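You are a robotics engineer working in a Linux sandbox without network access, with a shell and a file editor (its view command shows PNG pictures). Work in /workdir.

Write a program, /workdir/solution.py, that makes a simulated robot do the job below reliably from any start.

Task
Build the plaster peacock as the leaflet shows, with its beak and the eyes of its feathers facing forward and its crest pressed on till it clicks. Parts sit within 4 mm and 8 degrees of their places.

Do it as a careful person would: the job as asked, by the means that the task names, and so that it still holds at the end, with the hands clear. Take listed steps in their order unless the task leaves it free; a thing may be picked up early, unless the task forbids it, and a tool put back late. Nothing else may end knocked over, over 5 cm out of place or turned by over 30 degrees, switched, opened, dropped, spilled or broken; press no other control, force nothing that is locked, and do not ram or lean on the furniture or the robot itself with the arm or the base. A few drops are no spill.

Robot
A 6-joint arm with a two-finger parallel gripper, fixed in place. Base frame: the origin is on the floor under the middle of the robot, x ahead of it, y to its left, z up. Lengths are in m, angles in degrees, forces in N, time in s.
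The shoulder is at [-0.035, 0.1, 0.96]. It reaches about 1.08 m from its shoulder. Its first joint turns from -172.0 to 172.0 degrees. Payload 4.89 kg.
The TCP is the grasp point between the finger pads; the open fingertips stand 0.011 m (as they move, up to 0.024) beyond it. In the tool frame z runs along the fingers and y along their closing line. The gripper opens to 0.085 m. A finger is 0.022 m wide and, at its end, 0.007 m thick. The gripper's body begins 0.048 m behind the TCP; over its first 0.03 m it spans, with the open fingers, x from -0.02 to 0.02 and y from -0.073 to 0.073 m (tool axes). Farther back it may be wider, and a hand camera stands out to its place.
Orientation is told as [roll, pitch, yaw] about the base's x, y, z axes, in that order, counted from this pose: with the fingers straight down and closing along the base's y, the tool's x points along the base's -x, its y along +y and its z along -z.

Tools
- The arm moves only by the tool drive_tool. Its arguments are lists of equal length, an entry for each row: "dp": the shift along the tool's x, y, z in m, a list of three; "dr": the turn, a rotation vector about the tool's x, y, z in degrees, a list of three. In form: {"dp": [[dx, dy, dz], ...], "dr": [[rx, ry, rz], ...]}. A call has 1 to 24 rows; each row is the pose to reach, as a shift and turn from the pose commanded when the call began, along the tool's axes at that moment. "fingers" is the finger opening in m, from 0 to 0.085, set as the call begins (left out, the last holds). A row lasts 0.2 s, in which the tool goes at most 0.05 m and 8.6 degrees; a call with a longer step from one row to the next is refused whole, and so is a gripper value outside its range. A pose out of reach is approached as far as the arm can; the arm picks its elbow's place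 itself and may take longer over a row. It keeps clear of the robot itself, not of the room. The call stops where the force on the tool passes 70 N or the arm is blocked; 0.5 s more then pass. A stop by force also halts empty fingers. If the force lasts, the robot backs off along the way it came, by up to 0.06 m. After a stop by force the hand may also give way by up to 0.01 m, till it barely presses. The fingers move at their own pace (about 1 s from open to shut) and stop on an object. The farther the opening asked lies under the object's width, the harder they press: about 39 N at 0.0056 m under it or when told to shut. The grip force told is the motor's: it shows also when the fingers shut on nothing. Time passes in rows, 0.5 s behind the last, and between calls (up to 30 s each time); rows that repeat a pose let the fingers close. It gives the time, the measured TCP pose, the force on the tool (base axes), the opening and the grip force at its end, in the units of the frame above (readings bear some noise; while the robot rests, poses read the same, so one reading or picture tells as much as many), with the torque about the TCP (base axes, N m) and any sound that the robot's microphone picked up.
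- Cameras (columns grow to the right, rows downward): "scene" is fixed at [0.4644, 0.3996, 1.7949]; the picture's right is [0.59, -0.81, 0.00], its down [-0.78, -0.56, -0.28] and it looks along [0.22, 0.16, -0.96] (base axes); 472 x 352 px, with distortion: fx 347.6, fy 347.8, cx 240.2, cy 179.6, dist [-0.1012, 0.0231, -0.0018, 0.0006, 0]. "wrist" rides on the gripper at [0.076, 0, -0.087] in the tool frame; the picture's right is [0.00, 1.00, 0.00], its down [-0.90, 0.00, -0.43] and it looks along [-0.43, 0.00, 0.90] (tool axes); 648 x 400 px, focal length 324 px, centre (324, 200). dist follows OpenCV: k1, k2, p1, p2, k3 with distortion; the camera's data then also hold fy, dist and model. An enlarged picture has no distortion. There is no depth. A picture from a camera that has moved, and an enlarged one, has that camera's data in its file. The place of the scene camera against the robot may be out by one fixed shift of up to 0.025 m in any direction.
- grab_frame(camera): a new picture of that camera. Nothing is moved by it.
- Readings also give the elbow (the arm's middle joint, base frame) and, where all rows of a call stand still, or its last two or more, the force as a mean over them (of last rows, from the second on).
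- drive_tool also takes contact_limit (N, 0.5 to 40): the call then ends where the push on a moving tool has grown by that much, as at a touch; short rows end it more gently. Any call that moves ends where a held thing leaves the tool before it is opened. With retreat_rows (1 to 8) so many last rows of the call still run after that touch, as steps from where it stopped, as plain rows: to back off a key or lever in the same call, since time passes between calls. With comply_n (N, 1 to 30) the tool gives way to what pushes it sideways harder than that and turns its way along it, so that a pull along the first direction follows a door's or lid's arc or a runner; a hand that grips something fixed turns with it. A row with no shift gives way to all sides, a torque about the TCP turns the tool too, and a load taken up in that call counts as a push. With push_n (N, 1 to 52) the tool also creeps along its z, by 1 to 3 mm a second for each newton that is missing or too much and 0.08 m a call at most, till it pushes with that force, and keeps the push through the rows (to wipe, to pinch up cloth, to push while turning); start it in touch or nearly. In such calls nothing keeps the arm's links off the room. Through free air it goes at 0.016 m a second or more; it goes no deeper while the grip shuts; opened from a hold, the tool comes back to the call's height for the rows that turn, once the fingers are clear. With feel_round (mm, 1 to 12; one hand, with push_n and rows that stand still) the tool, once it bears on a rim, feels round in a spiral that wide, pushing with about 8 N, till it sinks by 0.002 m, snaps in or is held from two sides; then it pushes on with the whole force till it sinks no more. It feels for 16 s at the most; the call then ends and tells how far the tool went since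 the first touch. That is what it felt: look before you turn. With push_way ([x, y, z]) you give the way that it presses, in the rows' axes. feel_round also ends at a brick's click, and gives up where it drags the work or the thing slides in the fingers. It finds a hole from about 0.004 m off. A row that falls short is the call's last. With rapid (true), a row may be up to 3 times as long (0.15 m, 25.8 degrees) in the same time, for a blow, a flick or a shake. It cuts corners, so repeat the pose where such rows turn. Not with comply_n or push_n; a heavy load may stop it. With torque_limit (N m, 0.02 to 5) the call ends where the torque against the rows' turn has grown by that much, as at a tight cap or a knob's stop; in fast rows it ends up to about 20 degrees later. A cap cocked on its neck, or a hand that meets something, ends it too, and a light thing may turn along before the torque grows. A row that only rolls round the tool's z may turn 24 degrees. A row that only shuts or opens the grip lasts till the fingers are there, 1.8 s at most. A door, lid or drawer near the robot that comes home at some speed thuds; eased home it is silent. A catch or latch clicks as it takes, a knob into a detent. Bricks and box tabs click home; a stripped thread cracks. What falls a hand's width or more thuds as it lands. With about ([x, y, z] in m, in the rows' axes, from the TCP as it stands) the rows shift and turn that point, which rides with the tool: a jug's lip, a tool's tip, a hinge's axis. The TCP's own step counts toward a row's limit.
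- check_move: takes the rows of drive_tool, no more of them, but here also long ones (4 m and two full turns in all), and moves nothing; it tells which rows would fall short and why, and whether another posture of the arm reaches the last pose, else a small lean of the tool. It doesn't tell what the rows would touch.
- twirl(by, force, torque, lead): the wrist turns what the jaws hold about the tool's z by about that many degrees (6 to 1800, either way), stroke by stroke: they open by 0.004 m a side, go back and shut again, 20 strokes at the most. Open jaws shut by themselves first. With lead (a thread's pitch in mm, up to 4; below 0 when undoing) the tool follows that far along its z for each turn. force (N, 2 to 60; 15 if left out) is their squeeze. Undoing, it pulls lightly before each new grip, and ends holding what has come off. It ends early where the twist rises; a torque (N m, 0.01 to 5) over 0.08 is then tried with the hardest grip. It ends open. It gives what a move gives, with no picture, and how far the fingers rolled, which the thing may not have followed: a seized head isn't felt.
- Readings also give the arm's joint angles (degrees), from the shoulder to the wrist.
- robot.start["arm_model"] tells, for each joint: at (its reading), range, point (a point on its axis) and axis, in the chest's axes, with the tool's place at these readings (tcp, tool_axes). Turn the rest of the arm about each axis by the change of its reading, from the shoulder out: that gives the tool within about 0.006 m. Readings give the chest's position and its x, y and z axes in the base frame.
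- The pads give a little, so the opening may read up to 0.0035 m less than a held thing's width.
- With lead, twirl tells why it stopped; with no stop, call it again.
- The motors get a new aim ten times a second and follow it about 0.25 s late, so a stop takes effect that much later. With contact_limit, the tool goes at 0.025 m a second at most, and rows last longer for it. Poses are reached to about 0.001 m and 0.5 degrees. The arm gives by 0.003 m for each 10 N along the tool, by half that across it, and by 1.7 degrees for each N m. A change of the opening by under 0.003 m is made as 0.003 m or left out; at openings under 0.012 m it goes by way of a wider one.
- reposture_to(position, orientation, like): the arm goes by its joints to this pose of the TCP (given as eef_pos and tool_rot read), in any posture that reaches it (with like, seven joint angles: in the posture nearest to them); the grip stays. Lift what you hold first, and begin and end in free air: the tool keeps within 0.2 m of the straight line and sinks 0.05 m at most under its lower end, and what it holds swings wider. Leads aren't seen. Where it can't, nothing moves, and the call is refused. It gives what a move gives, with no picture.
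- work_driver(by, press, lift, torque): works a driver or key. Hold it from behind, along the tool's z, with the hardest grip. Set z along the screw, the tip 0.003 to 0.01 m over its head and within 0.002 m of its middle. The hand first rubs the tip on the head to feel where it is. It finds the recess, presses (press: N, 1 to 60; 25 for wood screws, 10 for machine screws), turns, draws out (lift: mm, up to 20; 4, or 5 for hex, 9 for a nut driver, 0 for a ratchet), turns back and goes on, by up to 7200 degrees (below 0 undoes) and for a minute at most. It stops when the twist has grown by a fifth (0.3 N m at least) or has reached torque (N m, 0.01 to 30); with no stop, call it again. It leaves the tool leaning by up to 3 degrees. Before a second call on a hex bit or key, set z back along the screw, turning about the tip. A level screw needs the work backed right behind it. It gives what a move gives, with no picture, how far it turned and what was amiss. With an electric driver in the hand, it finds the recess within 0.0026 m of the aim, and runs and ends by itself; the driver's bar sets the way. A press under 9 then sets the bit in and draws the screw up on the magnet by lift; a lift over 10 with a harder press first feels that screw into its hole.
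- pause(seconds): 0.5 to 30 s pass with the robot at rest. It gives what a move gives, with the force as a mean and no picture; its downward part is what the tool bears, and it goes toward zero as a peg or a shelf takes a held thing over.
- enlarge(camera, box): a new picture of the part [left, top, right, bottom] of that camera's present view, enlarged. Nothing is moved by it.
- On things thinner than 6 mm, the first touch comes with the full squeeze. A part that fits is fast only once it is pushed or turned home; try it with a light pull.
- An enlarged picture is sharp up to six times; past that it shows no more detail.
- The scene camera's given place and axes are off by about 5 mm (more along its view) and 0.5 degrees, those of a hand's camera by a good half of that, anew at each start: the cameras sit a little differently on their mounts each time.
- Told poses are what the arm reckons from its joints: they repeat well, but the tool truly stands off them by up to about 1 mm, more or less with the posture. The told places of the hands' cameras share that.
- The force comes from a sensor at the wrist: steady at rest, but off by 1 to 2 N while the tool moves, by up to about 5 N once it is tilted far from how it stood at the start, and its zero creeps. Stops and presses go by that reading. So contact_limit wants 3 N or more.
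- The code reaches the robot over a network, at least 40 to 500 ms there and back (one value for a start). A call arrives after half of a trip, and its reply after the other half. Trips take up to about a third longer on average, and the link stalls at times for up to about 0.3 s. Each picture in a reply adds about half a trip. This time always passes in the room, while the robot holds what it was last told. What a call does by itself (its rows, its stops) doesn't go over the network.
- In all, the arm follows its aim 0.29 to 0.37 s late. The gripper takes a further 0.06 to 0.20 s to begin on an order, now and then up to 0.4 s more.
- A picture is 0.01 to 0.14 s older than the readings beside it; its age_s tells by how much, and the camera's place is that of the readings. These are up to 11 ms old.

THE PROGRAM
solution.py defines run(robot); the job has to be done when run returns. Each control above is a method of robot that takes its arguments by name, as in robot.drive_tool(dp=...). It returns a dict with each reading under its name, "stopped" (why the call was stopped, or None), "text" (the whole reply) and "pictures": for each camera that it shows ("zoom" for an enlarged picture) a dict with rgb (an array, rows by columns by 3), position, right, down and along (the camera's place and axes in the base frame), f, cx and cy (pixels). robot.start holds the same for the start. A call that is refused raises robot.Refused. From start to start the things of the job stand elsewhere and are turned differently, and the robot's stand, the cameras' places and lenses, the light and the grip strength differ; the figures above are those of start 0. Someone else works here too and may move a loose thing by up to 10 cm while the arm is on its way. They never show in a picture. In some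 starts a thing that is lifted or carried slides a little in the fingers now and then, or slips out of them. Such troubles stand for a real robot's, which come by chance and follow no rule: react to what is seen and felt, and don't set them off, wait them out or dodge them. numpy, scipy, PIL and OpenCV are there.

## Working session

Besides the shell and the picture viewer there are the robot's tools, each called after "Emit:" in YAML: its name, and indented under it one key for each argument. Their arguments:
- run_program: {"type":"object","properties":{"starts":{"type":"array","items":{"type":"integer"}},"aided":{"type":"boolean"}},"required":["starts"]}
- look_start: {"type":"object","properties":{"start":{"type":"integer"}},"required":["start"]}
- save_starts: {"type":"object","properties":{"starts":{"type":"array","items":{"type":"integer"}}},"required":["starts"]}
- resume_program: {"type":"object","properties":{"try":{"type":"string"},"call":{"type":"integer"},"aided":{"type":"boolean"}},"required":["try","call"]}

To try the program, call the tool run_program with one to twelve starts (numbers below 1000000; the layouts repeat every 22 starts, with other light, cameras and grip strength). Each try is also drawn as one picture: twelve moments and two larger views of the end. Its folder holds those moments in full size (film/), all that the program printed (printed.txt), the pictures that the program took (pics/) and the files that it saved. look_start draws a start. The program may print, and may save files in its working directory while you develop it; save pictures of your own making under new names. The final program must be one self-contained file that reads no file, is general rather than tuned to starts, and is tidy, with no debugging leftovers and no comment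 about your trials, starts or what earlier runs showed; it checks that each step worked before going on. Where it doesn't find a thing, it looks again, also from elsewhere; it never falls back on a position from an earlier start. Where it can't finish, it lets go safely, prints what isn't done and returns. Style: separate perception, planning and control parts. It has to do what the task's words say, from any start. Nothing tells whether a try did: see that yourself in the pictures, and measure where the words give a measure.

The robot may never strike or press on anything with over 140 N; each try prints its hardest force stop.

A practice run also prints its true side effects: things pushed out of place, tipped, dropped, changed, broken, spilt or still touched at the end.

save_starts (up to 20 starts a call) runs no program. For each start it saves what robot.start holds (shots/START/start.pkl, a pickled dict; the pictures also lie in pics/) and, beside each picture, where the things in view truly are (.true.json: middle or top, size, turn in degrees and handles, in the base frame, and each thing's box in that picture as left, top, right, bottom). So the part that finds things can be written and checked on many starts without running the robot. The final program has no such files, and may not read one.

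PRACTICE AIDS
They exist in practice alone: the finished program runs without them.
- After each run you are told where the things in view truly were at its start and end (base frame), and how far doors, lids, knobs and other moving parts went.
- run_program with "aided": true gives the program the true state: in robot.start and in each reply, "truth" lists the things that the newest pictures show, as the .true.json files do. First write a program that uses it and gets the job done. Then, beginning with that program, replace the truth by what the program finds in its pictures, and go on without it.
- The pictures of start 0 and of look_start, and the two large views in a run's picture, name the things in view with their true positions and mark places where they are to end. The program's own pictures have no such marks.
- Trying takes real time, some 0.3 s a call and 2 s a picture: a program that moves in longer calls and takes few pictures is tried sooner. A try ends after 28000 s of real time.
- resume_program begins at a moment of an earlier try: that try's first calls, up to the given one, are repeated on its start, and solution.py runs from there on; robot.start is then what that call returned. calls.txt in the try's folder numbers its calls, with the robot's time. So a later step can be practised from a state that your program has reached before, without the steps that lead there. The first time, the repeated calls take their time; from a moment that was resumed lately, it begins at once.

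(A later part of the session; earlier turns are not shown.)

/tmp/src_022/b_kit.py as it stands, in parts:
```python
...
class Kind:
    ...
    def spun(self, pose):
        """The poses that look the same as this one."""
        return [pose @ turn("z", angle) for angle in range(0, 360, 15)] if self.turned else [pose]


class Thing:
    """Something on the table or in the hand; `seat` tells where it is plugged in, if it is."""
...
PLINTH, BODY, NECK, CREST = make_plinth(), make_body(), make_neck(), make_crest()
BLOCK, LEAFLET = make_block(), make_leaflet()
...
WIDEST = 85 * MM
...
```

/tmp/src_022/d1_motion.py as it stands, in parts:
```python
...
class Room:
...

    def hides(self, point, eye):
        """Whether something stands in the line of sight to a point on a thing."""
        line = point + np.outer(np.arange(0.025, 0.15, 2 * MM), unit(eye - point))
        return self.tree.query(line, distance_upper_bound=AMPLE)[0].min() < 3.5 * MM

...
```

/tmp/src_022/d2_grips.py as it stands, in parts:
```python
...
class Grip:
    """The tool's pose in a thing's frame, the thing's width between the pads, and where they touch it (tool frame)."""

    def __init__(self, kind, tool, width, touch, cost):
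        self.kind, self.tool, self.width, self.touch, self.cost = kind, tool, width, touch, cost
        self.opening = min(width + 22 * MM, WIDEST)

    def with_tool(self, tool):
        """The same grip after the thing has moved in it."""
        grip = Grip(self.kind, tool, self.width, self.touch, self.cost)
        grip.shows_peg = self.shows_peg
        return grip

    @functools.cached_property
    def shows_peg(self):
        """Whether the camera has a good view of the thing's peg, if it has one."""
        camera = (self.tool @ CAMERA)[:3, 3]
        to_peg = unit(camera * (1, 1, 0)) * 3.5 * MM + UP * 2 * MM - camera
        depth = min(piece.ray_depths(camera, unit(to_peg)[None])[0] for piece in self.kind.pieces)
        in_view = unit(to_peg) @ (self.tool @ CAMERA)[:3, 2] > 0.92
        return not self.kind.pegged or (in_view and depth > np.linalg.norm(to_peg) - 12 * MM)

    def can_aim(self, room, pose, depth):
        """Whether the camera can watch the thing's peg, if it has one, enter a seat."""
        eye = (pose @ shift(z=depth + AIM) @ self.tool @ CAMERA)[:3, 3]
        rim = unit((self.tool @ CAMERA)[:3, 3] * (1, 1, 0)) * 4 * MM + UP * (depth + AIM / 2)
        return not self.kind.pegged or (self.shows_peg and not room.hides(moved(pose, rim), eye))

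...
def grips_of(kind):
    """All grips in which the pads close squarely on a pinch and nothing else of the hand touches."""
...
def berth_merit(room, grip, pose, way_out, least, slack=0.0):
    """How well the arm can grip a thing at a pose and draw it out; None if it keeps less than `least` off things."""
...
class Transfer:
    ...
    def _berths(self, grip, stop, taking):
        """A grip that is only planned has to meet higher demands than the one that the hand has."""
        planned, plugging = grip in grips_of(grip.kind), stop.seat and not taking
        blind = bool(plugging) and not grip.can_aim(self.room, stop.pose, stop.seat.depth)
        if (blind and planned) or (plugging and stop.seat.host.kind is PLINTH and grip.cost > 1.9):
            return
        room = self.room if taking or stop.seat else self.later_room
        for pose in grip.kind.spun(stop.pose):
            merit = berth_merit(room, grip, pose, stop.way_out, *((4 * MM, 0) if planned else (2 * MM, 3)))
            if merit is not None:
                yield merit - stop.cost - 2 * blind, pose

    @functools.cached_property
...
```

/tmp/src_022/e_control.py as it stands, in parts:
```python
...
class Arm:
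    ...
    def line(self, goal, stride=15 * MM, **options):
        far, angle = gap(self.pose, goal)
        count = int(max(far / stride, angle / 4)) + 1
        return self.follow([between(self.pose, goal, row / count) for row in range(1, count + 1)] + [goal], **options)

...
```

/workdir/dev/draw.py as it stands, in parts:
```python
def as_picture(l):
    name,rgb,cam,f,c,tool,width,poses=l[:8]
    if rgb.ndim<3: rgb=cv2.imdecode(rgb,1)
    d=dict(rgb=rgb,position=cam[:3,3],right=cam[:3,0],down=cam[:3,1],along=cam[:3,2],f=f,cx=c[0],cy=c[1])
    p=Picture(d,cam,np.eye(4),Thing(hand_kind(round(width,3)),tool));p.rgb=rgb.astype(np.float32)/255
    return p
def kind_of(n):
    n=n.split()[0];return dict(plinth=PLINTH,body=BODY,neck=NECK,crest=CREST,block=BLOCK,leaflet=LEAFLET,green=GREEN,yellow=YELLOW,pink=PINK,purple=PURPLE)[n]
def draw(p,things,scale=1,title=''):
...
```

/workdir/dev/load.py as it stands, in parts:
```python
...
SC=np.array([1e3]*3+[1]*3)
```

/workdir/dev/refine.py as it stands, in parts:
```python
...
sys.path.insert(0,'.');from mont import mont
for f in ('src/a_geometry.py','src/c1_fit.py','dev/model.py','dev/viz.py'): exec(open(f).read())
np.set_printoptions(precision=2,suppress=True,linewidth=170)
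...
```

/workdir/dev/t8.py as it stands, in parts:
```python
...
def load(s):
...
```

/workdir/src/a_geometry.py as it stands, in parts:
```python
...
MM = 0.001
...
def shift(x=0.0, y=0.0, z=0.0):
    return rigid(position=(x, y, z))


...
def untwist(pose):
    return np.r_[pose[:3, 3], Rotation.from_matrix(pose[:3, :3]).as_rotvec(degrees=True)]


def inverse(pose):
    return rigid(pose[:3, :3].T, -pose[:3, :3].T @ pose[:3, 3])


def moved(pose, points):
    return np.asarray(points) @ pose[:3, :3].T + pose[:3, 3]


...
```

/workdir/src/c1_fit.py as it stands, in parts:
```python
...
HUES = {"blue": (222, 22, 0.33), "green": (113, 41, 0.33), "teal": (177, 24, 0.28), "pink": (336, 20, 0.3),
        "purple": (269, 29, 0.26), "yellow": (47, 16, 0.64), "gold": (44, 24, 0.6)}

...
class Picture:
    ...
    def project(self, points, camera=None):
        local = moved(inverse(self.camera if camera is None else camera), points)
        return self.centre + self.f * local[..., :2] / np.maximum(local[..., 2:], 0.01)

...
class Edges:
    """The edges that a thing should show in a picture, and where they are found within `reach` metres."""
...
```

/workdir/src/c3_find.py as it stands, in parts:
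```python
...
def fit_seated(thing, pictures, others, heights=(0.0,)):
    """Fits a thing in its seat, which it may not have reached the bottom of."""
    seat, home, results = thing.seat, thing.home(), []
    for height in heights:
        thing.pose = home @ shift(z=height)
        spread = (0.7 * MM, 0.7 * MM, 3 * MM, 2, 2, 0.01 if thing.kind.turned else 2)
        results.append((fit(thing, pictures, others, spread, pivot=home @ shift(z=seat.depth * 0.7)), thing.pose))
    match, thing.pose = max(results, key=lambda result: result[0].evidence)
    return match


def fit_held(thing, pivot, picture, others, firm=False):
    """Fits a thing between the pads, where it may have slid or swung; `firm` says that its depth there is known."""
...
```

```bash
cd /workdir && cat src/e_control.py src/f_rig.py src/g_scout.py
```

```text
# ============================================================================
# Control: the arm, the fingers and the hand's camera
# ============================================================================

HOLDING = 4.0


class Arm:
    """Moves the tool. Rows are counted from the measured pose, so each call also takes up what the last one lacked."""

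    def __init__(self, robot):
        self.robot, self.correction, self.clicked = robot, np.eye(4), False
        self.note(robot.start)
        self.mount = inverse(self.pose) @ told_camera(robot.start["pictures"]["wrist"])

    def note(self, reply):
        axes = Rotation.from_euler("xyz", reply["tool_rot"], degrees=True).as_matrix() * (-1, 1, -1)
        self.pose, self.width = rigid(axes, reply["eef_pos"]), reply["gripper_width"]
        self.squeeze, self.force = reply["finger_force"], np.array(reply.get("mean force", reply["force"]))
        self.clicked |= bool(re.search("heard:.*(snap|click)", reply["text"]))
        return reply["stopped"]

    def follow(self, poses, **options):
        """Runs through the poses, a row for each; returns why it was stopped, or None."""
        for first in range(0, len(poses), 22):
            steps = np.array([untwist(inverse(self.pose) @ pose) for pose in poses[first:first + 22]])
            try:
                stopped = self.note(self.robot.drive_tool(dp=steps[:, :3].tolist(), dr=steps[:, 3:].tolist(), **options))
            except self.robot.Refused as refusal:
                raise Trouble(f"a move was refused: {refusal}") from refusal
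            if stopped:
                return stopped
        return None

    def line(self, goal, stride=15 * MM, **options):
        far, angle = gap(self.pose, goal)
        count = int(max(far / stride, angle / 4)) + 1
        return self.follow([between(self.pose, goal, row / count) for row in range(1, count + 1)] + [goal], **options)

    def sweep(self, postures, **options):
        """Goes by the joints through the postures, halting at each."""
        for posture in postures:
            start = joints_for(self.pose, 30)
            if abs(posture - start).max() < 0.5:
                continue
            rows = joint_rows(start, posture, 36 * MM)
            rows = [(start + rows[0]) / 2, *rows[:-1], posture - (rows[0] - start) / 3, posture, posture]
            stopped = self.follow([tool_at(joints) for joints in rows], **options)
            if stopped or gap(self.pose, tool_at(posture))[0] > 10 * MM:
                raise Trouble(f"the arm was held up: {stopped or 'it fell short'}")

    def fingers(self, opening):
        self.note(self.robot.drive_tool(dp=[[0, 0, 0]] * 2, dr=[[0, 0, 0]] * 2, fingers=opening))

    def picture(self, points=None, box=(0, 0, 648, 400)):
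        """A picture of the hand's camera, enlarged to the points if some are given."""
        if points is not None:
            local = moved(inverse(self.pose @ self.mount @ self.correction), points)
            flat = np.clip((324, 200) + 324 * local[:, :2] / np.maximum(local[:, 2:], 0.02), 0, (648, 400))
            half = np.clip(((np.ptp(flat, axis=0) + 12) / (648, 400)).max(), 1 / 6, 1) * np.array([324, 200])
            middle = np.clip((flat.min(0) + flat.max(0)) / 2, half, (648, 400) - half)
            box = (*(middle - half), *(middle + half))
        data = self.robot.enlarge(camera="wrist", box=[int(round(edge)) for edge in box])["pictures"]["zoom"]
        hand = Thing(hand_kind(round(self.width, 3)), self.pose)
        return Picture(data, self.pose @ self.mount, self.correction, hand)


class Rig:
    """The arm among the things, and the thing that it holds."""

    def __init__(self, robot):
        self.arm, self.world = Arm(robot), World()
        self.held = self.grip = None

    def track(self):
        """Moves the held thing along with the tool; it is given up for lost when the pads press on nothing."""
        if self.held and self.arm.squeeze < HOLDING:
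            lost, self.held = self.held, None
            self.world.things.remove(lost)
            raise Trouble(f"the {lost} has slipped out of the fingers")
        if self.held:
            self.held.pose = self.arm.pose @ inverse(self.grip.tool)

    def go(self, tool, opening=None):
        """Travels to a pose on a free path; empty fingers may take a new opening on the way."""
        load = self.held and (self.held.kind, inverse(self.grip.tool))
        room = Room(self.world.without(self.held), self.world.level)
        postures = plan_path(room, self.arm.pose, tool, max(opening or 0, self.arm.width), load)
        if opening and abs(opening - self.arm.width) > 3 * MM:
            self.arm.fingers(opening)
        try:
            self.arm.sweep(postures)
        finally:
            self.track()

    def nose(self, tool, stride, limit):
        """Goes straight to a pose; tells whether it touched something with `limit` newtons on the way."""
        touched = self.arm.line(tool, stride, contact_limit=limit)
        self.track()
        return bool(touched)

    def look(self, points=None):
        return self.arm.picture(points)

    def views(self, poses):
        """Goes to each of the poses that it can get to."""
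        for pose in poses:
            try:
                self.go(pose, None if self.held else WIDEST)
            except NoWay:
                continue
            yield pose


# ============================================================================
# The job: looking for things
# ============================================================================

WANTED = {kind: len(step.places) for kind in (PINK, PURPLE, YELLOW, GREEN, BODY, NECK, CREST)
          for step in STEPS if step.kind is kind}
SURE, SEEN = 0.72, 0.45


class Scout:
    """Takes the hand's camera round and keeps the world up to date."""

    def __init__(self, rig):
        self.rig, self.world, self.azimuth = rig, rig.world, 0.0

    def first_look(self, scene):
        """Finds the plinth, the table and the leaflet, beginning in the direction that the scene camera watches."""
        world = self.world
        world.level = SHOULDER[2] - 0.22
        middle = Picture(scene, told_camera(scene)).on_level(np.array(scene["rgb"].shape[1::-1]) / 2, world.level)
        plinth, pictures = self.search_plinth(heading(middle - SHOULDER))
        world.things, world.level = [plinth], plinth.pose[2, 3]
        self.azimuth = heading(plinth.middle - SHOULDER)
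        leaflet = find_leaflet(world, pictures, map_table(world, pictures))
        if not leaflet:
            pictures += self.overview(self.azimuth + 8)
            leaflet = find_leaflet(world, pictures, map_table(world, pictures))
        world.things += [leaflet] if leaflet else []
        self.rig.arm.correction = calibrate(plinth, self.fan_pictures(5), world.things)
        world.level = plinth.pose[2, 3]

    def overview(self, azimuth):
        return [self.rig.look() for _ in self.rig.views(overviews(azimuth, self.world.level))]

    def search_plinth(self, azimuth):
        for offset in (0, 10, 45, -45, 90, -90):
            pictures = self.overview(azimuth + offset)
            plinth = find_plinth(pictures)
            if plinth:
                return plinth, pictures
        raise Trouble("the plinth is not to be seen")

    def fan_pictures(self, count):
        fan = moved(self.world.one_of(PLINTH).pose, PLINTH.painted_centre)
        window = fan + box_corners([-0.05] * 3, [0.05] * 3)
        return [self.rig.look(window) for _ in itertools.islice(self.rig.views(calibration_views(fan)), count)]

    def refit(self, thing, pictures, reaches, spread):
        """Corrects the pose of something that stands on the table, if the pictures show it near there."""
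        before = thing.pose
        thing.pose = thing.kind.laid(before, self.world.level) if before[2, 2] < 0.9 else standing(
            *before[:2, 3], self.world.level + thing.kind.foot, heading(before[:, 0]))
        match = on_table(thing, pictures, self.world.things, np.array(reaches) * MM, spread * MM)
        thing.pose, after = before, thing.pose
        if match.share > SEEN:
            self.world.put(thing, after)
        return match

    def locate_plinth(self):
        world, plinth = self.world, self.world.one_of(PLINTH)
        if self.refit(plinth, self.fan_pictures(2), (14, 8, 5, 3, 1.5, 1), 15).share < 0.6:
            world.put(plinth, self.search_plinth(self.azimuth)[0].pose)
            if self.refit(plinth, self.fan_pictures(2), (10, 6, 3, 1.5, 1), 15).share < SEEN:
                raise Trouble("the plinth's place is unclear")

    def missing(self):
        return [kind for kind, count in WANTED.items() if len(self.world.all_of(kind)) < count]

    def survey(self):
        """Finds all loose parts anew, and the drying blocks under the feathers."""
        world, rig, pictures = self.world, self.rig, []
        poses = [*overviews(self.azimuth, world.level)][::-1] + [*close_views(self.azimuth, world.level)]
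        for _ in rig.views(poses):
            pictures.append(rig.look())
            if len(pictures) == 1:
                world.things = [thing for thing in world.things if thing.kind not in WANTED or thing is rig.held
                                or world.built_in(thing)]
            for kind in self.missing():
                for point in sightings(pictures[-1], kind, world)[:4]:
                    thing = kind in self.missing() and self.examine(kind, point)
                    world.things += [thing] if thing else []
            if len(pictures) >= 3 and not self.missing():
                break
        for block in world.all_of(BLOCK):
            if self.refit(block, pictures[:3], (8, 4, 3), 8).share < 0.55:
                world.things.remove(block)
        seat_in_blocks(world, pictures, rig.held)
        map_table(world, pictures)

    def examine(self, kind, point):
        """The thing of this kind that a closer picture shows round a point, or None."""
        closer = self.rig.look(point + box_corners([-kind.radius] * 3, [kind.radius] * 3))
        thing, score = recognise(kind, closer, point, self.world.level, self.world.things)
        return thing if score > SURE else None

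    def glance(self, picture):
        """Looks for small parts that have been moved near the hand; tells whether there are any."""
        world, changed = self.world, False
        for thing in world.without(self.rig.held):
            if thing.kind in (BODY, NECK, CREST) and not thing.seat:
                for point in sightings(picture, thing.kind, world)[:2]:
                    found = (np.linalg.norm((point - self.rig.arm.pose[:3, 3])[:2]) < 0.2
                             and self.examine(thing.kind, point))
                    if found and np.linalg.norm(found.middle - thing.middle) > 4 * MM:
                        print(f"The {thing} has been moved.")
                        thing.pose, changed = found.pose, True
                        break
        return changed

    def confirm(self, thing, picture):
        """Corrects the pose of a thing from a near picture, which has to show it about there."""
        if thing.seat:
            before = thing.pose
            match = fit_seated(thing, [picture], self.world.things, [(inverse(thing.home()) @ before)[2, 3]])
            thing.pose, after = before, thing.pose
            self.world.put(thing, after)
        elif thing.kind in WANTED:
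            match = self.refit(thing, [picture], (6, 3, 1.5, 1, 0.6), 5)
        else:
            match = self.refit(thing, [picture], (4, 2, 1, 0.6), 1)
        if match.share < SEEN and match.expected > 30:
            raise Trouble(f"the {thing} is not where it was")

    def gauge(self, picture, firm=False):
        """Finds how the held thing sits between the pads."""
        rig, tool = self.rig, self.rig.arm.pose
        match = fit_held(rig.held, tool @ rig.grip.touch, picture, self.world.things, firm)
        if match.share < SEEN:
            rig.track()
            raise Trouble(f"the {rig.held} is hard to make out in the fingers")
        rig.grip = rig.grip.with_tool(inverse(rig.held.pose) @ tool)

    def inspect(self):
        """Looks the build over. Parts that are gone are forgotten, and those that sit badly count as not done."""
        world, plinth = self.world, self.world.one_of(PLINTH)
        riders = world.riders(plinth)
        if not riders:
            return
        window = np.vstack([thing.window() for thing in riders] + [moved(plinth.pose, PLINTH.pieces[0].points)])
        pictures = [self.rig.look(window) for _ in itertools.islice(self.rig.views(inspection_views(plinth)), 2)]
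        if not pictures or self.refit(plinth, pictures, (4, 2, 1, 1), 3).share < SEEN:
            raise Trouble("the plinth is not where it was")
        for thing in riders:
            if thing in world.things:
                self.judge(thing, pictures)

    def judge(self, thing, pictures):
        world, seat, tried = self.world, thing.seat, []
        yaws = {"feather": (0, 180), "body": (0, 180), "neck": (0, 90, 180, 270), "crest": (0,)}[thing.kind.name]
        for yaw in yaws:
            thing.seat = Seat(seat.host, seat.place @ turn("z", yaw), seat.depth) if yaw else seat
            match = fit_seated(thing, pictures, world.things, np.linspace(0, seat.depth, 4)[:1 if yaw else 4])
            tried.append((match.evidence - 15 * bool(yaw), match, thing.seat, thing.pose))
        _, match, thing.seat, thing.pose = max(tried, key=lambda result: result[0])
        off = inverse(thing.home()) @ thing.pose
        if match.share < SEEN:
            print(f"The {thing} is no longer in its seat.")
            world.things = world.without(thing, *world.riders(thing))
        elif thing.seat is not seat or np.linalg.norm(off[:3, 3]) > 3.5 * MM or lean(off[:3, 2]) > 7:
            print(f"The {thing} does not sit right.")
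            thing.seat = Seat(seat.host, thing.seat.place.copy(), seat.depth)
```

```bash
cd /workdir && cat src/h_hands.py src/i_job.py; cat dev/debug.py dev/mk.py
```

```text
# ============================================================================
# The job: handling things
# ============================================================================

SQUEEZE = 3.3 * MM
NUDGES = [(0, 0), (0, 0), (1.3, 0), (-1.3, 0), (0, 1.3), (0, -1.3), (2.6, 0), (-2.6, 0), (0, 2.6), (0, -2.6)]


class Hands:
    """Takes things up, plugs them in, sets them down and slides the plinth."""

    def __init__(self, rig, scout):
        self.rig, self.arm, self.world, self.scout = rig, rig.arm, rig.world, scout
        self.failed_grips = []

    def hover_over(self, thing, grip):
        """Stands off from a thing and looks; tells whether all is still as planned."""
        before = thing.pose
        self.rig.go(thing.pose @ grip.tool @ shift(z=-STAND_OFF), grip.opening)
        picture = self.rig.look()
        if self.scout.glance(picture):
            return False
        if thing.seat and thing.seat.host.kind is BLOCK:
            self.scout.confirm(thing.seat.host, picture)
        self.scout.confirm(thing, picture if thing.kind is PLINTH else self.rig.look(thing.window()))
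        return (np.linalg.norm(thing.middle - moved(before, thing.kind.centre)) < 4 * MM
                and gap(before, thing.pose)[1] < 5)

    def close_on(self, thing, grip):
        """Closes the fingers on a thing, gently enough for plaster."""
        arm, tool = self.arm, thing.pose @ grip.tool
        arm.line(tool @ shift(z=-0.85 * STAND_OFF))
        reached = not self.rig.nose(tool, 5 * MM, 5)
        if reached:
            arm.line(tool)
            arm.fingers(grip.width - SQUEEZE)
            if arm.squeeze < 2 * HOLDING:
                arm.fingers(max(grip.width - SQUEEZE - 3 * MM, 0))
        if not reached or arm.squeeze < 2 * HOLDING or not -7 * MM < arm.width - grip.width < 2 * MM:
            self.failed_grips.append(grip)
            self.let_go(grip)
            raise Trouble(f"the fingers got no proper hold of the {thing}")

    def let_go(self, grip):
        self.arm.fingers(grip.opening)
        self.rig.held = None
        self.arm.line(self.arm.pose @ shift(z=-STAND_OFF), 8 * MM)

    def take(self, thing, seats, keep_free):
        """Picks a thing up in a grip that leads to one of the seats, or to a rest if none are given."""
        for _ in range(4):
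            pick = Transfer(self.world, thing, seats, keep_free).pick(self.failed_grips)
            if not pick:
                raise NoWay(f"there is no way to take the {thing}")
            thing.pose = pick.pose
            if self.hover_over(thing, pick.grip):
                break
        else:
            raise Trouble(f"the place of the {thing} is unclear")
        self.close_on(thing, pick.grip)
        rig, way_out = self.rig, Stop(thing.pose, thing.seat).way_out
        rig.held, rig.grip, thing.seat, self.arm.clicked = thing, pick.grip, None, False
        lifted = rigid(position=way_out) @ self.arm.pose
        if rig.nose(lifted, 5 * MM, 8) and rig.nose(lifted, 3 * MM, 12):
            self.failed_grips.append(pick.grip)
            self.let_go(pick.grip)
            raise Trouble(f"the {thing} does not come free")
        self.scout.gauge(rig.look(thing.window()))

    def put(self, seats, keep_free):
        """Brings the held thing to one of the seats, or to a rest where it can be gripped anew."""
        rig, thing = self.rig, self.rig.held
        for _ in range(4):
            grip = rig.grip
            stop = Transfer(self.world, thing, seats, keep_free).drop(grip)
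            if not stop:
                raise NoWay(f"there is no way to put the {thing} down")
            spin = stop.seat and inverse(stop.seat.pose) @ stop.pose
            rig.go(rigid(position=stop.way_out) @ stop.pose @ grip.tool)
            picture = rig.look()
            changed = self.scout.glance(picture)
            self.scout.gauge(rig.look(thing.window()))
            if stop.seat:
                self.scout.confirm(stop.seat.host, picture)
            far, angle = gap(grip.tool, rig.grip.tool)
            if not changed and far < 5 * MM and angle < 5:
                break
        if stop.seat:
            self.plug(stop.seat, spin)
        else:
            self.set_down(stop.pose)

    def set_down(self, pose):
        rig, thing = self.rig, self.rig.held
        touched = rig.nose(shift(z=5 * MM) @ pose @ rig.grip.tool, 4 * MM, 3)
        if not touched and not rig.nose(shift(z=-8 * MM) @ pose @ rig.grip.tool, MM, 3):
            rig.nose(shift(z=HOVER) @ pose @ rig.grip.tool, 5 * MM, 8)
            raise Trouble(f"the {thing} did not meet the table")
        thing.pose = pose
        self.let_go(rig.grip)

    def lay_down(self):
        """Lowers the held thing onto a free part of the table, however it hangs, and lets go."""
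        rig, thing = self.rig, self.rig.held
        for (x, y, _), yaw in itertools.product(free_spots(self.world, thing, []), (0, 45, -45, 90, -90, 180)):
            pose = thing.kind.laid(standing(x, y, 0, yaw) @ rigid(position=-thing.middle) @ thing.pose, self.world.level)
            if any(True for _ in rig.views([shift(z=HOVER) @ pose @ rig.grip.tool])):
                return self.set_down(pose)
        raise NoWay(f"there is no room to lay the {thing} down")

    def plug(self, seat, spin):
        """Steers the held thing into a seat by eye and by touch, pushes it home and lets go."""
        rig, thing = self.rig, self.rig.held

        def tool_for(height, nudge=(0, 0)):
            return seat.pose @ spin @ shift(nudge[0] * MM, nudge[1] * MM, height) @ rig.grip.tool

        def height():
            return (inverse(seat.pose) @ thing.pose)[2, 3]

        def aim(firm=False):
            mouth = moved(seat.pose, box_corners((-0.02, -0.02, seat.depth), (0.02, 0.02, seat.depth)))
            picture = rig.look(np.r_[thing.window(4 * MM), mouth])
            self.scout.gauge(picture, firm)
            self.scout.confirm(seat.host, picture)

        try:
            for attempt, nudge in enumerate(NUDGES):
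                if attempt == 0:
                    rig.nose(tool_for(seat.depth + AIM), 4 * MM, 4)
                    aim()
                rig.nose(tool_for(seat.depth + 3 * MM, nudge), 2 * MM, 4)
                rig.nose(tool_for(-6 * MM, nudge), 1.2 * MM, 5)
                if height() < 0.62 * seat.depth:
                    break
                if attempt == 0:
                    thing.pose = rigid(position=seat.pose[:3, 2] * (seat.depth - height())) @ thing.pose
                    aim(firm=True)
                rig.nose(rigid(position=seat.pose[:3, 2] * 4 * MM) @ self.arm.pose, 2 * MM, 8)
            else:
                raise Trouble(f"the {thing} does not find its seat")
            rig.nose(rigid(position=-seat.pose[:3, 2] * (max(height(), 0) + 3 * MM)) @ self.arm.pose, 0.8 * MM, 7)
        except Trouble:
            if rig.held:
                rig.nose(rigid(position=seat.pose[:3, 2] * (seat.depth + HOVER - height())) @ self.arm.pose, 4 * MM, 12)
            raise
        thing.seat = seat
        self.let_go(rig.grip)
        self.scout.confirm(thing, rig.look(thing.window()))

    def press(self, crest):
        """Presses the crest down with the shut fingertips, ever harder, till it clicks."""
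        rig, arm = self.rig, self.arm
        grip = plan_press(self.world, crest)
        tool, down = crest.pose @ grip.tool, -crest.home()[:3, 2]
        rig.go(tool @ shift(z=-STAND_OFF), WIDEST / 2)
        arm.fingers(0.0)
        try:
            arm.line(rigid(position=-down * 12 * MM) @ tool)
            for force in (5, 14, 20, 27, 35):
                if not rig.nose(rigid(position=down * (6 + force / 2) * MM) @ tool, MM, force) or arm.clicked:
                    break
        finally:
            arm.line(rigid(position=-down * 2 * HOVER) @ tool, 8 * MM)
        if not arm.clicked:
            raise Trouble("the crest did not click")

    def slide_plinth(self, grip, poses):
        """Slides the plinth over the table through the poses."""
        plinth = self.world.one_of(PLINTH)
        if not self.hover_over(plinth, grip):
            return
        self.close_on(plinth, grip)
        held_up = self.arm.follow([shift(z=MM) @ pose @ grip.tool for pose in poses + poses[-1:]], contact_limit=16)
        self.world.put(plinth, self.arm.pose @ inverse(grip.tool))
        self.let_go(grip)
        self.scout.locate_plinth()
        if held_up:
            raise Trouble("the plinth did not slide freely")


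# ============================================================================
# The job: the leaflet's steps
# ============================================================================

@contextlib.contextmanager
def reported():
    try:
        yield
    except Trouble as trouble:
        print(f"Trouble: {trouble}.")


class Job:
    """Does what the state of the build calls for next; after any trouble it looks at everything anew."""

    MOST_ACTIONS, MOST_TROUBLES = 90, 14

    def __init__(self, robot):
        self.scene, self.rig = robot.start["pictures"]["scene"], Rig(robot)
        self.world, self.scout = self.rig.world, Scout(self.rig)
        self.hands = Hands(self.rig, self.scout)
        self.site_ready, self.clearing = False, None

    def build(self):
        """Tells whether the peacock stands finished and has been looked over."""
        troubles, informed = 0, False
        for _ in range(self.MOST_ACTIONS):
            try:
                if not informed:
                    self.take_stock()
                    informed = True
                if self.world.open_steps():
                    self.advance(self.world.open_steps()[0])
                    continue
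                if not self.rig.arm.clicked:
                    self.hands.press(self.world.one_of(CREST))
                self.scout.inspect()
                if not self.world.open_steps():
                    return True
                informed = not self.scout.missing()
            except Trouble as trouble:
                print(f"Trouble: {trouble}.")
                troubles, informed = troubles + 1, False
                if troubles > self.MOST_TROUBLES:
                    break
        return False

    def take_stock(self):
        if self.world.one_of(PLINTH):
            self.scout.locate_plinth()
            self.scout.inspect()
        else:
            self.scout.first_look(self.scene)
        self.scout.survey()
        self.site_ready = False

    def advance(self, step):
        """Does one thing toward a step."""
        world, held = self.world, self.rig.held
        seats = [Seat(world.one_of(step.host), place, step.depth) for place in world.open_places(step)]
        keep_free = peacock_at(world.one_of(PLINTH).pose)
        if held and (held.kind is not step.kind or self.clearing):
            self.hands.put((), self.clearing or keep_free)
            self.clearing = None
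        elif held:
            self.hands.put([seat for seat in seats if world.vacant(seat.pose)], keep_free)
        elif not self.site_ready:
            self.prepare_site()
        else:
            self.fetch(step, seats, keep_free)

    def prepare_site(self):
        """Slides the plinth to where the arm reaches all its seats, after clearing away what is in the way."""
        slide = plan_slide(self.world)
        stranded = not slide and stranded_parts(self.world)
        if stranded:
            self.clear_away(stranded, peacock_at(self.world.one_of(PLINTH).pose))
        elif not slide:
            self.site_ready = True
        elif slide.blockers:
            self.clear_away(slide.blockers, [Thing(PLINTH, pose) for pose in slide.poses] + peacock_at(slide.poses[-1]))
        else:
            self.hands.slide_plinth(slide.grip, slide.poses)

    def clear_away(self, blockers, keep_free):
        movable = [thing for thing in blockers if Transfer(self.world, thing, (), keep_free).pick()]
        self.hands.take((movable or blockers)[0], (), keep_free)
        self.clearing = keep_free

    def fetch(self, step, seats, keep_free):
        """Takes up the best part for a step, or else something that keeps the hand from it."""
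        world, spares = self.world, self.world.spares(step)
        if not spares:
            raise Trouble(f"no {Thing(step.kind, None)} is to be seen")
        for thing in spares:
            if world.riders(thing):
                return self.clear_away(world.riders(thing)[-1:], keep_free)
        choices = []
        for thing in spares:
            vacant = [seat for seat in seats if world.vacant(seat.pose, thing)]
            pick = Transfer(world, thing, vacant, keep_free).pick(self.hands.failed_grips)
            choices += [((-pick.detours, pick.merit), thing, vacant)] if pick else []
        if choices:
            _, thing, vacant = max(choices, key=lambda choice: choice[0])
            return self.hands.take(thing, vacant, keep_free)
        blockers = blockers_of(world, spares[0], seats, keep_free)
        if not blockers:
            raise NoWay(f"there is no way to bring the {spares[0]} to its place")
        return self.clear_away(blockers, keep_free + spares)

    def withdraw(self):
        """Puts down what is still held and takes the hand up and away."""
        for way in (lambda: self.hands.put((), []), self.hands.lay_down, self.hands.lay_down):
            with reported():
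                if self.rig.held:
                    way()
        with reported():
            next(self.rig.views(overviews(self.scout.azimuth, self.world.level)), None)


def run(robot):
    job = Job(robot)
    done = job.build()
    job.withdraw()
    left = [str(Thing(step.kind, None)) for step in job.world.open_steps()]
    print("The peacock is built." if done else f"Not done: {', '.join(left) or 'the last check'}.")


import pickle as _pk,time as _tm,sys as _sys,traceback as _tb
np.set_printoptions(precision=1,suppress=True,linewidth=200)
SC=np.array([1e3]*3+[1]*3);LOG=[];RIGS=[];T0=_tm.time();REC=[];CALLS=[0]
def D(*a): print('%4.0f c%d'%(_tm.time()-T0,CALLS[0]),*a,file=open('debug.txt','a'))
def wrap(owner,name):
    def deco(f):
        old=getattr(owner,name) if owner else globals()[name]
        new=lambda *a,**k: f(old,*a,**k)
        setattr(owner,name,new) if owner else globals().__setitem__(name,new)
    return deco
def caller(n=3): return _sys._getframe(n).f_code.co_name
@wrap(Rig,'__init__')
def _(old,s,robot):
    class R:
        start=robot.start;Refused=robot.Refused
        def __getattr__(_,n): return getattr(robot,n)
        def enlarge(_,**k):
            r=robot.enlarge(**k);TRUTH.append(r.get('truth'));return r
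    old(s,R());RIGS.append(s)
TRUTH=[]
def terr(t,i):
    T=TRUTH[i]
    if not T: return ''
    T=T.get('things',T) if isinstance(T,dict) else T
    if isinstance(T,dict): T=[x for v in T.values() for x in (v['things'] if isinstance(v,dict) else v)]
    c=[x for x in T if t.kind.name in x['name']]
    if not c: return ''
    x=min(c,key=lambda x:np.linalg.norm(x['centre']-t.middle))
    return f" TRUE {(x['centre']-t.middle)@t.pose[:3,:3]*1e3} tilt {x['tilt']}/{lean(t.pose[:3,2]):.1f}"

@wrap(Rig,'look')
def _(old,s,points=None):
    p=old(s,points);CALLS[0]+=1
    LOG.append((caller(),cv2.imencode('.png',(p.rgb*255+.5).astype(np.uint8))[1],p.camera,p.f,p.centre,s.arm.pose,s.arm.width,[(str(t),t.pose) for t in s.world.things],p.told));p.index=len(LOG)-1
    return p
@wrap(Arm,'note')
def _(old,s,reply):
    if not hasattr(s,'pose'): return old(s,reply)
    CALLS[0]+=1
    extra=[l for l in reply['text'].split('\n') if l and not l.startswith(('clock','eef','tool','joint','elbow','chest','ft_','force','gripper','finger','mean force'))]
    extra=[l for l in extra if any(w in l.lower() for w in ('sound','click','thud','crack','left','short','hear','block'))]
    if extra: D('      SAYS',[l[:140] for l in extra])
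    return old(s,reply)
@wrap(None,'recognise')
def _(old,kind,picture,point,level,others):
    t,sc=old(kind,picture,point,level,others);REC.append((picture.index,str(t),point,level,[(str(o),o.pose) for o in others]))
    if sc<.8 and sc>.55 or t.pose[2,2]<.9 and sc>.55: D(f'  #{picture.index} recognise {t} {sc:.2f} at {t.middle*1e3} yaw {heading(t.pose[:,0]):.0f} up {t.pose[2,2]:.2f}')
    return t,sc
def fitlog(name,pics):
    @wrap(None,name)
    def _(old,t,*a,**k):
        p0=t.pose;m=old(t,*a,**k);pp=a[pics];pp=pp if isinstance(pp,list) else [pp]
        for p in pp: LOG[p.index]=LOG[p.index][:7]+([(str(o),o.pose) for o in RIGS[0].world.things],)+LOG[p.index][8:]
        ref=t.home() if name=='fit_seated' else p0
        if caller() not in('refine','seat_in_blocks'): D(f'    #{[p.index for p in pp]} {name} {t} {m.share:.2f}/{m.expected}',untwist(inverse(ref)@t.pose)*SC,terr(t,pp[-1].index))
        return m
fitlog('on_table',0);fitlog('fit_seated',0);fitlog('fit_held',1)
@wrap(Rig,'nose')
def _(old,s,tool,stride,limit):
    r=old(s,tool,stride,limit);f=_sys._getframe(2)
    if 'seat' in f.f_locals and s.held:
        h=f.f_locals['seat'].pose@f.f_locals['spin'];D('    nose',limit,r,'off',untwist(inverse(h)@s.held.pose)*SC,'F',s.arm.force@h[:3,:3],'sq %.0f'%s.arm.squeeze)
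    elif r: D('    nose',caller(),limit,'touched; short by',untwist(inverse(tool)@s.arm.pose)*SC,'F',s.arm.force)
    return r
@wrap(Hands,'close_on')
def _(old,s,t,g):
    try: old(s,t,g)
    finally: D('  close_on',t,'cost %.2f'%g.cost,'tool',untwist(g.tool@turn('x',180))*SC,'w %.1f/%.1f'%(s.arm.width*1e3,g.width*1e3),'sq %.0f'%s.arm.squeeze)
@wrap(Hands,'take')
def _(old,s,t,seats,k): D('TAKE',t,len(seats),t.middle*1e3);old(s,t,seats,k)
@wrap(Hands,'put')
def _(old,s,seats,k): D('PUT',s.rig.held,len(seats));old(s,seats,k)
@wrap(Hands,'slide_plinth')
def _(old,s,g,poses): D('SLIDE',untwist(poses[0])*SC,untwist(poses[-1])*SC);old(s,g,poses)
@wrap(Job,'take_stock')
def _(old,s): D('STOCK');old(s);D('  missing',[k.paint for k in s.scout.missing()],'blocks',len(s.world.all_of(BLOCK)),'corr',untwist(s.rig.arm.correction)*SC)
@wrap(Trouble,'__init__')
def _(old,s,*a):
    old(s,*a)
    if caller()!='plan_path': D('TROUBLE',*a)
@wrap(None,'run')
def _(old,robot):
    try: old(robot)
    finally:
        w=RIGS[0].world;D('END')
        _pk.dump(TRUTH,open('truth.pkl','wb'));_pk.dump(LOG,open('log.pkl','wb'));_pk.dump((REC,[(str(t),t.pose) for t in w.things],w.level,np.packbits(w.table.usable),np.packbits(w.table.outline),RIGS[0].arm.correction),open('world.pkl','wb'))
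Job.MOST_TROUBLES=4
STATES={};PLACES=[p for st in STEPS for p in st.places]
@wrap(Job,'advance')
def _(old,s,step):
    w=s.world
    if not s.rig.held:
        ix=lambda p:next((i for i,q in enumerate(PLACES) if q is p),p)
        STATES[CALLS[0]]=([(str(t),t.pose,t.seat and (w.things.index(t.seat.host) if t.seat.host in w.things else -1,ix(t.seat.place),t.seat.depth)) for t in w.things],w.level,np.packbits(w.table.usable),np.packbits(w.table.outline),s.rig.arm.correction,s.rig.arm.mount,s.scout.azimuth,s.site_ready)
        _pk.dump(STATES,open('states.pkl','wb'))
    old(s,step)
import sys,glob
src=''.join(open(f).read() for f in sorted(glob.glob('/workdir/src/*.py'))+sys.argv[1:])
open('/workdir/solution.py','w').write(src)
```

```bash
cd /workdir && python - <<'EOF'
import re
def sub(path,a,b):
    s=open(path).read(); assert s.count(a)==1,(path,a,s.count(a)); open(path,'w').write(s.replace(a,b))
sub('src/c1_fit.py','"purple": (269, 29, 0.26)','"purple": (277, 36, 0.2)')
sub('src/d2_grips.py','''    """The tool's pose in a thing's frame, the thing's width between the pads, and where they touch it (tool frame)."""

    def __init__(self, kind, tool, width, touch, cost):
        self.kind, self.tool, self.width, self.touch, self.cost = kind, tool, width, touch, cost
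        self.opening = min(width + 22 * MM, WIDEST)

    def with_tool(self, tool):
        """The same grip after the thing has moved in it."""
        grip = Grip(self.kind, tool, self.width, self.touch, self.cost)
        grip.shows_peg = self.shows_peg
        return grip
''','''    """The tool's pose in a thing's frame, the thing's width between the pads, and where they touch it (tool frame)."""

    def __init__(self, kind, tool, width, touch, cost):
        self.kind, self.tool, self.width, self.touch, self.cost = kind, tool, width, touch, cost
        self.opening, self.plan = min(width + 22 * MM, WIDEST), self

    def with_tool(self, tool):
        """The same grip as it has turned out in the hand."""
        grip = Grip(self.kind, tool, self.width, self.touch, self.cost)
        grip.plan = self.plan
        return grip
''')
sub('src/d2_grips.py','''    def can_aim(self, room, pose, depth):
''','''    def can_aim(self, room, pose, depth, margin=4 * MM):
''')
sub('src/d2_grips.py','''not room.hides(moved(pose, rim), eye))''','''not room.hides(moved(pose, rim), eye, margin))''')
sub('src/d1_motion.py','''    def hides(self, point, eye):''','''    def hides(self, point, eye, margin):''')
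sub('src/d1_motion.py','''[0].min() < 3.5 * MM''','''[0].min() < margin''')
sub('src/d2_grips.py','''        planned, plugging = grip in grips_of(grip.kind), stop.seat and not taking
        blind = bool(plugging) and not grip.can_aim(self.room, stop.pose, stop.seat.depth)
        if (blind and planned) or (plugging and stop.seat.host.kind is PLINTH and grip.cost > 1.9):
            return
        room = self.room if taking or stop.seat else self.later_room
        for pose in grip.kind.spun(stop.pose):
            merit = berth_merit(room, grip, pose, stop.way_out, *((4 * MM, 0) if planned else (2 * MM, 3)))
            if merit is not None:
                yield merit - stop.cost - 2 * blind, pose
''','''        least, slack = (4 * MM, 0) if grip is grip.plan else (2 * MM, 3)
        if stop.seat and not taking and (stop.seat.host.kind is PLINTH and grip.cost > 1.9
                                         or not grip.plan.can_aim(self.room, stop.pose, stop.seat.depth, least)):
            return
        room = self.room if taking or stop.seat else self.later_room
        for pose in grip.kind.spun(stop.pose):
            merit = berth_merit(room, grip, pose, stop.way_out, least, slack)
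            if merit is not None:
                yield merit - stop.cost, pose
''')
sub('src/c3_find.py','''        spread = (0.7 * MM, 0.7 * MM, 3 * MM, 2, 2, 0.01 if thing.kind.turned else 2)''',
'''        spread = (0.7 * MM, 0.7 * MM, (0.4 if seat.host.kind is BLOCK else 3) * MM, 2, 2, 0.01 if thing.kind.turned else 2)''')
EOF
python dev/mk.py; cat dev/t20.py; (time python dev/t20.py) 2>&1 | tail -50
```

```text
# replays in-hand fits; prints lateral / axial tip errors
exec(open('/workdir/dev/load.py').read());exec(open('/workdir/dev/draw.py').read())
from multiprocessing import Pool
if os.path.exists('/tmp/var.py') and 'v' in sys.argv: exec(open('/tmp/var.py').read())
def others_of(l,k):
    things=[Thing(kind_of(a),b) for a,b in l[7]]
    t=min((t for t in things if t.kind is k),key=lambda t:np.linalg.norm(t.middle-l[5][:3,3]))
    return [o for o in things if o is not t]
def one(a):
    run,(n,gi,P)=a;k=kind_of(n);g=grips_of(k)[gi];tool_in=g.tool;out=[]
    for i,l,tp,firm,v in P:
        if abs(v[1])>20 or abs(v[2])>20: break
        p=as_picture(l);t=Thing(k,l[5]@inverse(tool_in))
        if firm: t.pose=t.pose@shift(z=(inverse(t.pose)@tp)[2,3])
        m=fit_held(t,l[5]@g.touch,p,others_of(l,k)+[t],firm)
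        tool_in=inverse(t.pose)@l[5]
        e=untwist(inverse(tp)@t.pose)*SC
        out.append((i,l[0],firm,m.share,e))
    return run,n,lean(-g.tool[:3,2]),g.touch[2,3]*1e3,out
A=[(f[10:-4],h) for f in sorted(glob.glob('holds/*.pkl')) for h in pickle.load(open(f,'rb'))]
with Pool(2) as Pl: R=Pl.map(one,A,1)
for name in ('feather','body','neck','crest'):
    E=np.array([np.r_[o[4],o[3]] for r in R if name in r[1] for o in r[4] if o[1]=='aim'])
    print(name,len(E),'mean',E.mean(0),'sd',E.std(0),'|x|>2:',(abs(E[:,0])>2).sum(),'|x|>3:',(abs(E[:,0])>3).sum(),'minshare %.2f'%min(o[3] for r in R if name in r[1] for o in r[4]))
for run,n,ang,spot,out in R:
    if 'a' in sys.argv or any(abs(o[4][0])>2.2 and o[1]=='aim' for o in out): print(run,n[:6],'%.0f/%.0f'%(ang,spot),' '.join('%d%s(%.1f %.1f %.0f)'%(o[0],'!'*o[2],o[4][0],o[4][2],o[4][4]) for o in out))
feather 71 mean [ 0.1  -0.4   0.22  0.04 -0.02 -0.14  0.9 ] sd [1.5  0.46 1.75 0.21 1.1  0.81 0.06] |x|>2: 9 |x|>3: 3 minshare 0.67
body 5 mean [ 0.64 -1.91  1.03 -0.64 -0.71  0.13  0.86] sd [0.62 0.4  0.26 1.14 0.72 0.23 0.04] |x|>2: 0 |x|>3: 0 minshare 0.80
neck 4 mean [ 0.36 -0.39  1.83  0.79 -0.29  1.39  0.8 ] sd [0.84 0.63 0.43 0.37 0.59 1.77 0.08] |x|>2: 0 |x|>3: 0 minshare 0.68
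crest 4 mean [ 0.37 -0.09  0.26  2.13 -0.38 -0.03  0.8 ] sd [0.31 0.32 0.99 2.22 0.19 0.03 0.1 ] |x|>2: 0 |x|>3: 0 minshare 0.70
start3 pink f 10/0 61(-0.3 3.4 -0) 63(-1.9 7.6 -1) 64(-2.2 7.5 -0)
start110 purple 10/12 72(-1.7 2.6 1) 74(-2.4 2.7 1) 75(-3.6 2.8 1)
start118 green  20/12 24(-0.6 -0.1 -0) 27(1.6 0.2 -2) 28(-2.6 0.2 2)
start118 green  30/0 32(3.2 -2.5 0) 34(3.0 -2.3 0) 35(3.3 -1.7 0)
start118 green  0/12 39(1.4 -1.7 -0) 41(0.4 -1.5 0) 42(-0.1 -1.0 0) 43!(0.1 0.0 -0) 62(-1.1 -0.3 1) 63(0.3 0.3 0) 64!(7.7 0.3 -5) 84(-0.4 -0.5 -1) 85(-0.4 -0.3 -0) 86!(-1.3 0.0 -0) 107(0.2 0.1 -1) 108(0.1 -0.4 -1) 109!(-0.4 0.0 -1) 128(-0.4 0.4 -1) 129(-0.3 0.8 -0) 130!(-0.4 -0.0 -1)
start118 green  40/12 136(-14.1 -1.9 7) 138(-3.4 -3.5 -2) 140(-2.9 -3.3 -3) 141(-3.0 -3.8 -3) 142!(-0.2 -0.4 -4)
start124 yellow 10/0 89(0.7 -0.9 1) 91(0.9 -1.2 1) 92(-2.3 -1.6 2)
start124 purple 20/0 130(0.6 -0.8 1) 133(2.0 -1.2 0) 134(1.4 -1.3 1) 135!(1.1 -0.0 1) 148(1.1 -0.3 1) 149(1.8 0.3 0) 150!(0.9 -0.0 1) 163(2.2 -0.1 0) 164(1.2 0.5 1) 165!(1.3 -0.0 1) 178(1.9 0.7 0) 179(2.3 0.5 0) 180!(2.1 -0.0 -0) 182(0.6 -0.1 1) 183(0.3 -0.2 1)

real	0m27.769s
user	0m49.838s
sys	0m0.550s
```

```bash
cd /workdir && cat dev/t21.py; cat dev/t22.py; cat dev/show2.py; cat dev/draw.py; cat dev/load.py
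```

```text
exec(open('/workdir/dev/load.py').read());exec(open('/workdir/dev/draw.py').read())
ims=[]
for a in sys.argv[1:]:
    run,ii=a.split(':');H=pickle.load(open(glob.glob(f'holds/*start{run}.pkl')[0],'rb'))
    for i in map(int,ii.split(',')):
        n,(_,l,tp,_,_)=next((h[0],p) for h in H for p in h[2] if p[0]==i);k=kind_of(n);p=as_picture(l);t=Thing(k,tp)
        things=[Thing(kind_of(a),b) for a,b in l[7]];things.remove(min((t for t in things if t.kind is k),key=lambda t:np.linalg.norm(t.middle-l[5][:3,3])))
        e=Edges(t,p,things,4*MM);S=2
        im=cv2.resize((p.rgb[:,:,::-1]**.7*255).astype(np.uint8),None,fx=S,fy=S,interpolation=cv2.INTER_CUBIC)
        for (x,y),(u,v),s in zip(e.pixels*S,e.found*S,e.seen):
            cv2.circle(im,(int(x),int(y)),1,(0,255,255) if s else (0,0,255),-1)
            if s: cv2.line(im,(int(x),int(y)),(int(u),int(v)),(255,255,255))
        c=int(p.project(t.middle)[0]*S);im=im[:,c-90:c+90].copy();cv2.putText(im,f'{run} {i}',(4,16),0,.55,(0,0,255),2);ims.append(im)
cv2.imwrite('m0.png',np.hstack(ims))
exec(open('/workdir/dev/load.py').read());exec(open('/workdir/dev/draw.py').read())
S={}
for f in sorted(glob.glob('holds/*.pkl')):
  for n,gi,P in pickle.load(open(f,'rb')):
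    k=kind_of(n)
    if k.name!='feather': continue
    for i,l,tp,firm,v in P[:4]:
        if l[0]!='aim': continue
        p=as_picture(l);eye=moved(inverse(tp),p.camera[:3,3]);pt=moved(tp,[(np.sign(eye[0])*.004,0,.008)])
        if p.first_hits(p.project(pt),[Thing(kind_of(a),b) for a,b in l[7] if kind_of(a) is not k]+[Thing(k,tp)])[2][0]!=k.paint: continue
        c=p.colours(p.project(pt)[None]);h=cv2.cvtColor(c,cv2.COLOR_RGB2HSV)[0,0]
        S.setdefault(k.paint,[]).append('%.0f/%.2f/%.2f'%tuple(h))
for k in S: print(k,' '.join(sorted(S[k],key=lambda s:float(s.split('/')[0]))))
exec(open('/workdir/dev/load.py').read());exec(open('/workdir/dev/draw.py').read())
ims=[]
for a in sys.argv[1:]:
    d,ii=a.split(':');log=pickle.load(open(glob.glob(f'runs/{d}*/log.pkl')[0] if '_' not in d else f'runs/{d}/log.pkl','rb'))
    for i in ii.split(','):
        raw=i.endswith('r');i=int(i.rstrip('r'))
        ims.append(draw(as_picture(log[i]),[] if raw else [Thing(kind_of(n),p) for n,p in log[i][7]],1,f'{d} {i} {log[i][0]}'))
cv2.imwrite('m0.png',mont(ims,3 if len(ims)!=4 else 2))
def as_picture(l):
    name,rgb,cam,f,c,tool,width,poses=l[:8]
    if rgb.ndim<3: rgb=cv2.imdecode(rgb,1)
    d=dict(rgb=rgb,position=cam[:3,3],right=cam[:3,0],down=cam[:3,1],along=cam[:3,2],f=f,cx=c[0],cy=c[1])
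    p=Picture(d,cam,np.eye(4),Thing(hand_kind(round(width,3)),tool));p.rgb=rgb.astype(np.float32)/255
    return p
def kind_of(n):
    n=n.split()[0];return dict(plinth=PLINTH,body=BODY,neck=NECK,crest=CREST,block=BLOCK,leaflet=LEAFLET,green=GREEN,yellow=YELLOW,pink=PINK,purple=PURPLE)[n]
def draw(p,things,scale=1,title=''):
    im=cv2.resize((p.rgb[:,:,::-1]*255).astype(np.uint8),None,fx=scale,fy=scale,interpolation=cv2.INTER_CUBIC)
    for t in things:
        if (moved(inverse(p.camera),t.middle)[2]<.03): continue
        e=Edges(t,p,things,MM)
        for (x,y),s in zip(e.pixels*scale,e.seen): cv2.circle(im,(int(x),int(y)),1,(0,255,0) if s else (0,0,255),-1)
    cv2.putText(im,title,(4,16),0,.55,(0,0,255),2)
    return im
import glob,pickle,sys,time,os
for _f in sorted(glob.glob('/workdir/src/*.py')): exec(compile(open(_f).read(),_f,'exec'))
np.set_printoptions(precision=2,suppress=True,linewidth=170)
sys.path.insert(0,'/workdir');from mont import mont
SC=np.array([1e3]*3+[1]*3)
```

```bash
cd /workdir && cat > dev/t23.py <<'EOF'
# trace one in-hand fit: START IDX
exec(open('/workdir/dev/load.py').read());exec(open('/workdir/dev/draw.py').read())
run,idx=sys.argv[1],int(sys.argv[2])
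H=pickle.load(open(glob.glob(f'holds/*start{run}.pkl')[0],'rb'))
n,gi,P=next(h for h in H if any(p[0]==idx for p in h[2]))
k=kind_of(n);g=grips_of(k)[gi];tool_in=g.tool
oldfit=fit;ims=[]
for i,l,tp,firm,v in P:
    p=as_picture(l);t=Thing(k,l[5]@inverse(tool_in))
    things=[Thing(kind_of(a),b) for a,b in l[7]];things.remove(min((t for t in things if t.kind is k),key=lambda t:np.linalg.norm(t.middle-l[5][:3,3])))
    if firm: t.pose=t.pose@shift(z=(inverse(t.pose)@tp)[2,3])
    if i==idx:
        def fit(t,pp,o,*a):
            s=t.pose;m=oldfit(t,pp,o,*a);print(untwist(inverse(tp)@s)*SC,'->',untwist(inverse(tp)@t.pose)*SC,m)
            e=Edges(t,p,o,1*MM);S=2
            im=cv2.resize((p.rgb[:,:,::-1]**.7*255).astype(np.uint8),None,fx=S,fy=S,interpolation=cv2.INTER_CUBIC)
            for (x,y),(u,v),s in zip(e.pixels*S,e.found*S,e.seen):
                cv2.circle(im,(int(x),int(y)),1,(0,255,255) if s else (0,0,255),-1)
                if s: cv2.line(im,(int(x),int(y)),(int(u),int(v)),(255,255,255))
            c=int(p.project(t.middle)[0]*S);ims.append(im[:,c-90:c+90].copy())
            return m
    m=fit_held(t,l[5]@g.touch,p,things+[t],firm)
    tool_in=inverse(t.pose)@l[5]
    if i==idx: break
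cv2.imwrite('m0.png',np.hstack(ims))
EOF
python dev/t23.py 118 64
```

```text
[-0.51  0.2   0.    0.21  0.37  1.25] -> [-0.49  0.16  0.    0.23  0.37  1.14] Match(found=np.int64(35), expected=np.int64(39), at_foot=np.int64(1))
[ 7.57  0.2   0.3   0.15 -4.63  1.25] -> [ 7.7  -0.63  0.31 -0.16 -4.69  0.52] Match(found=np.int64(33), expected=np.int64(34), at_foot=np.int64(2))
```

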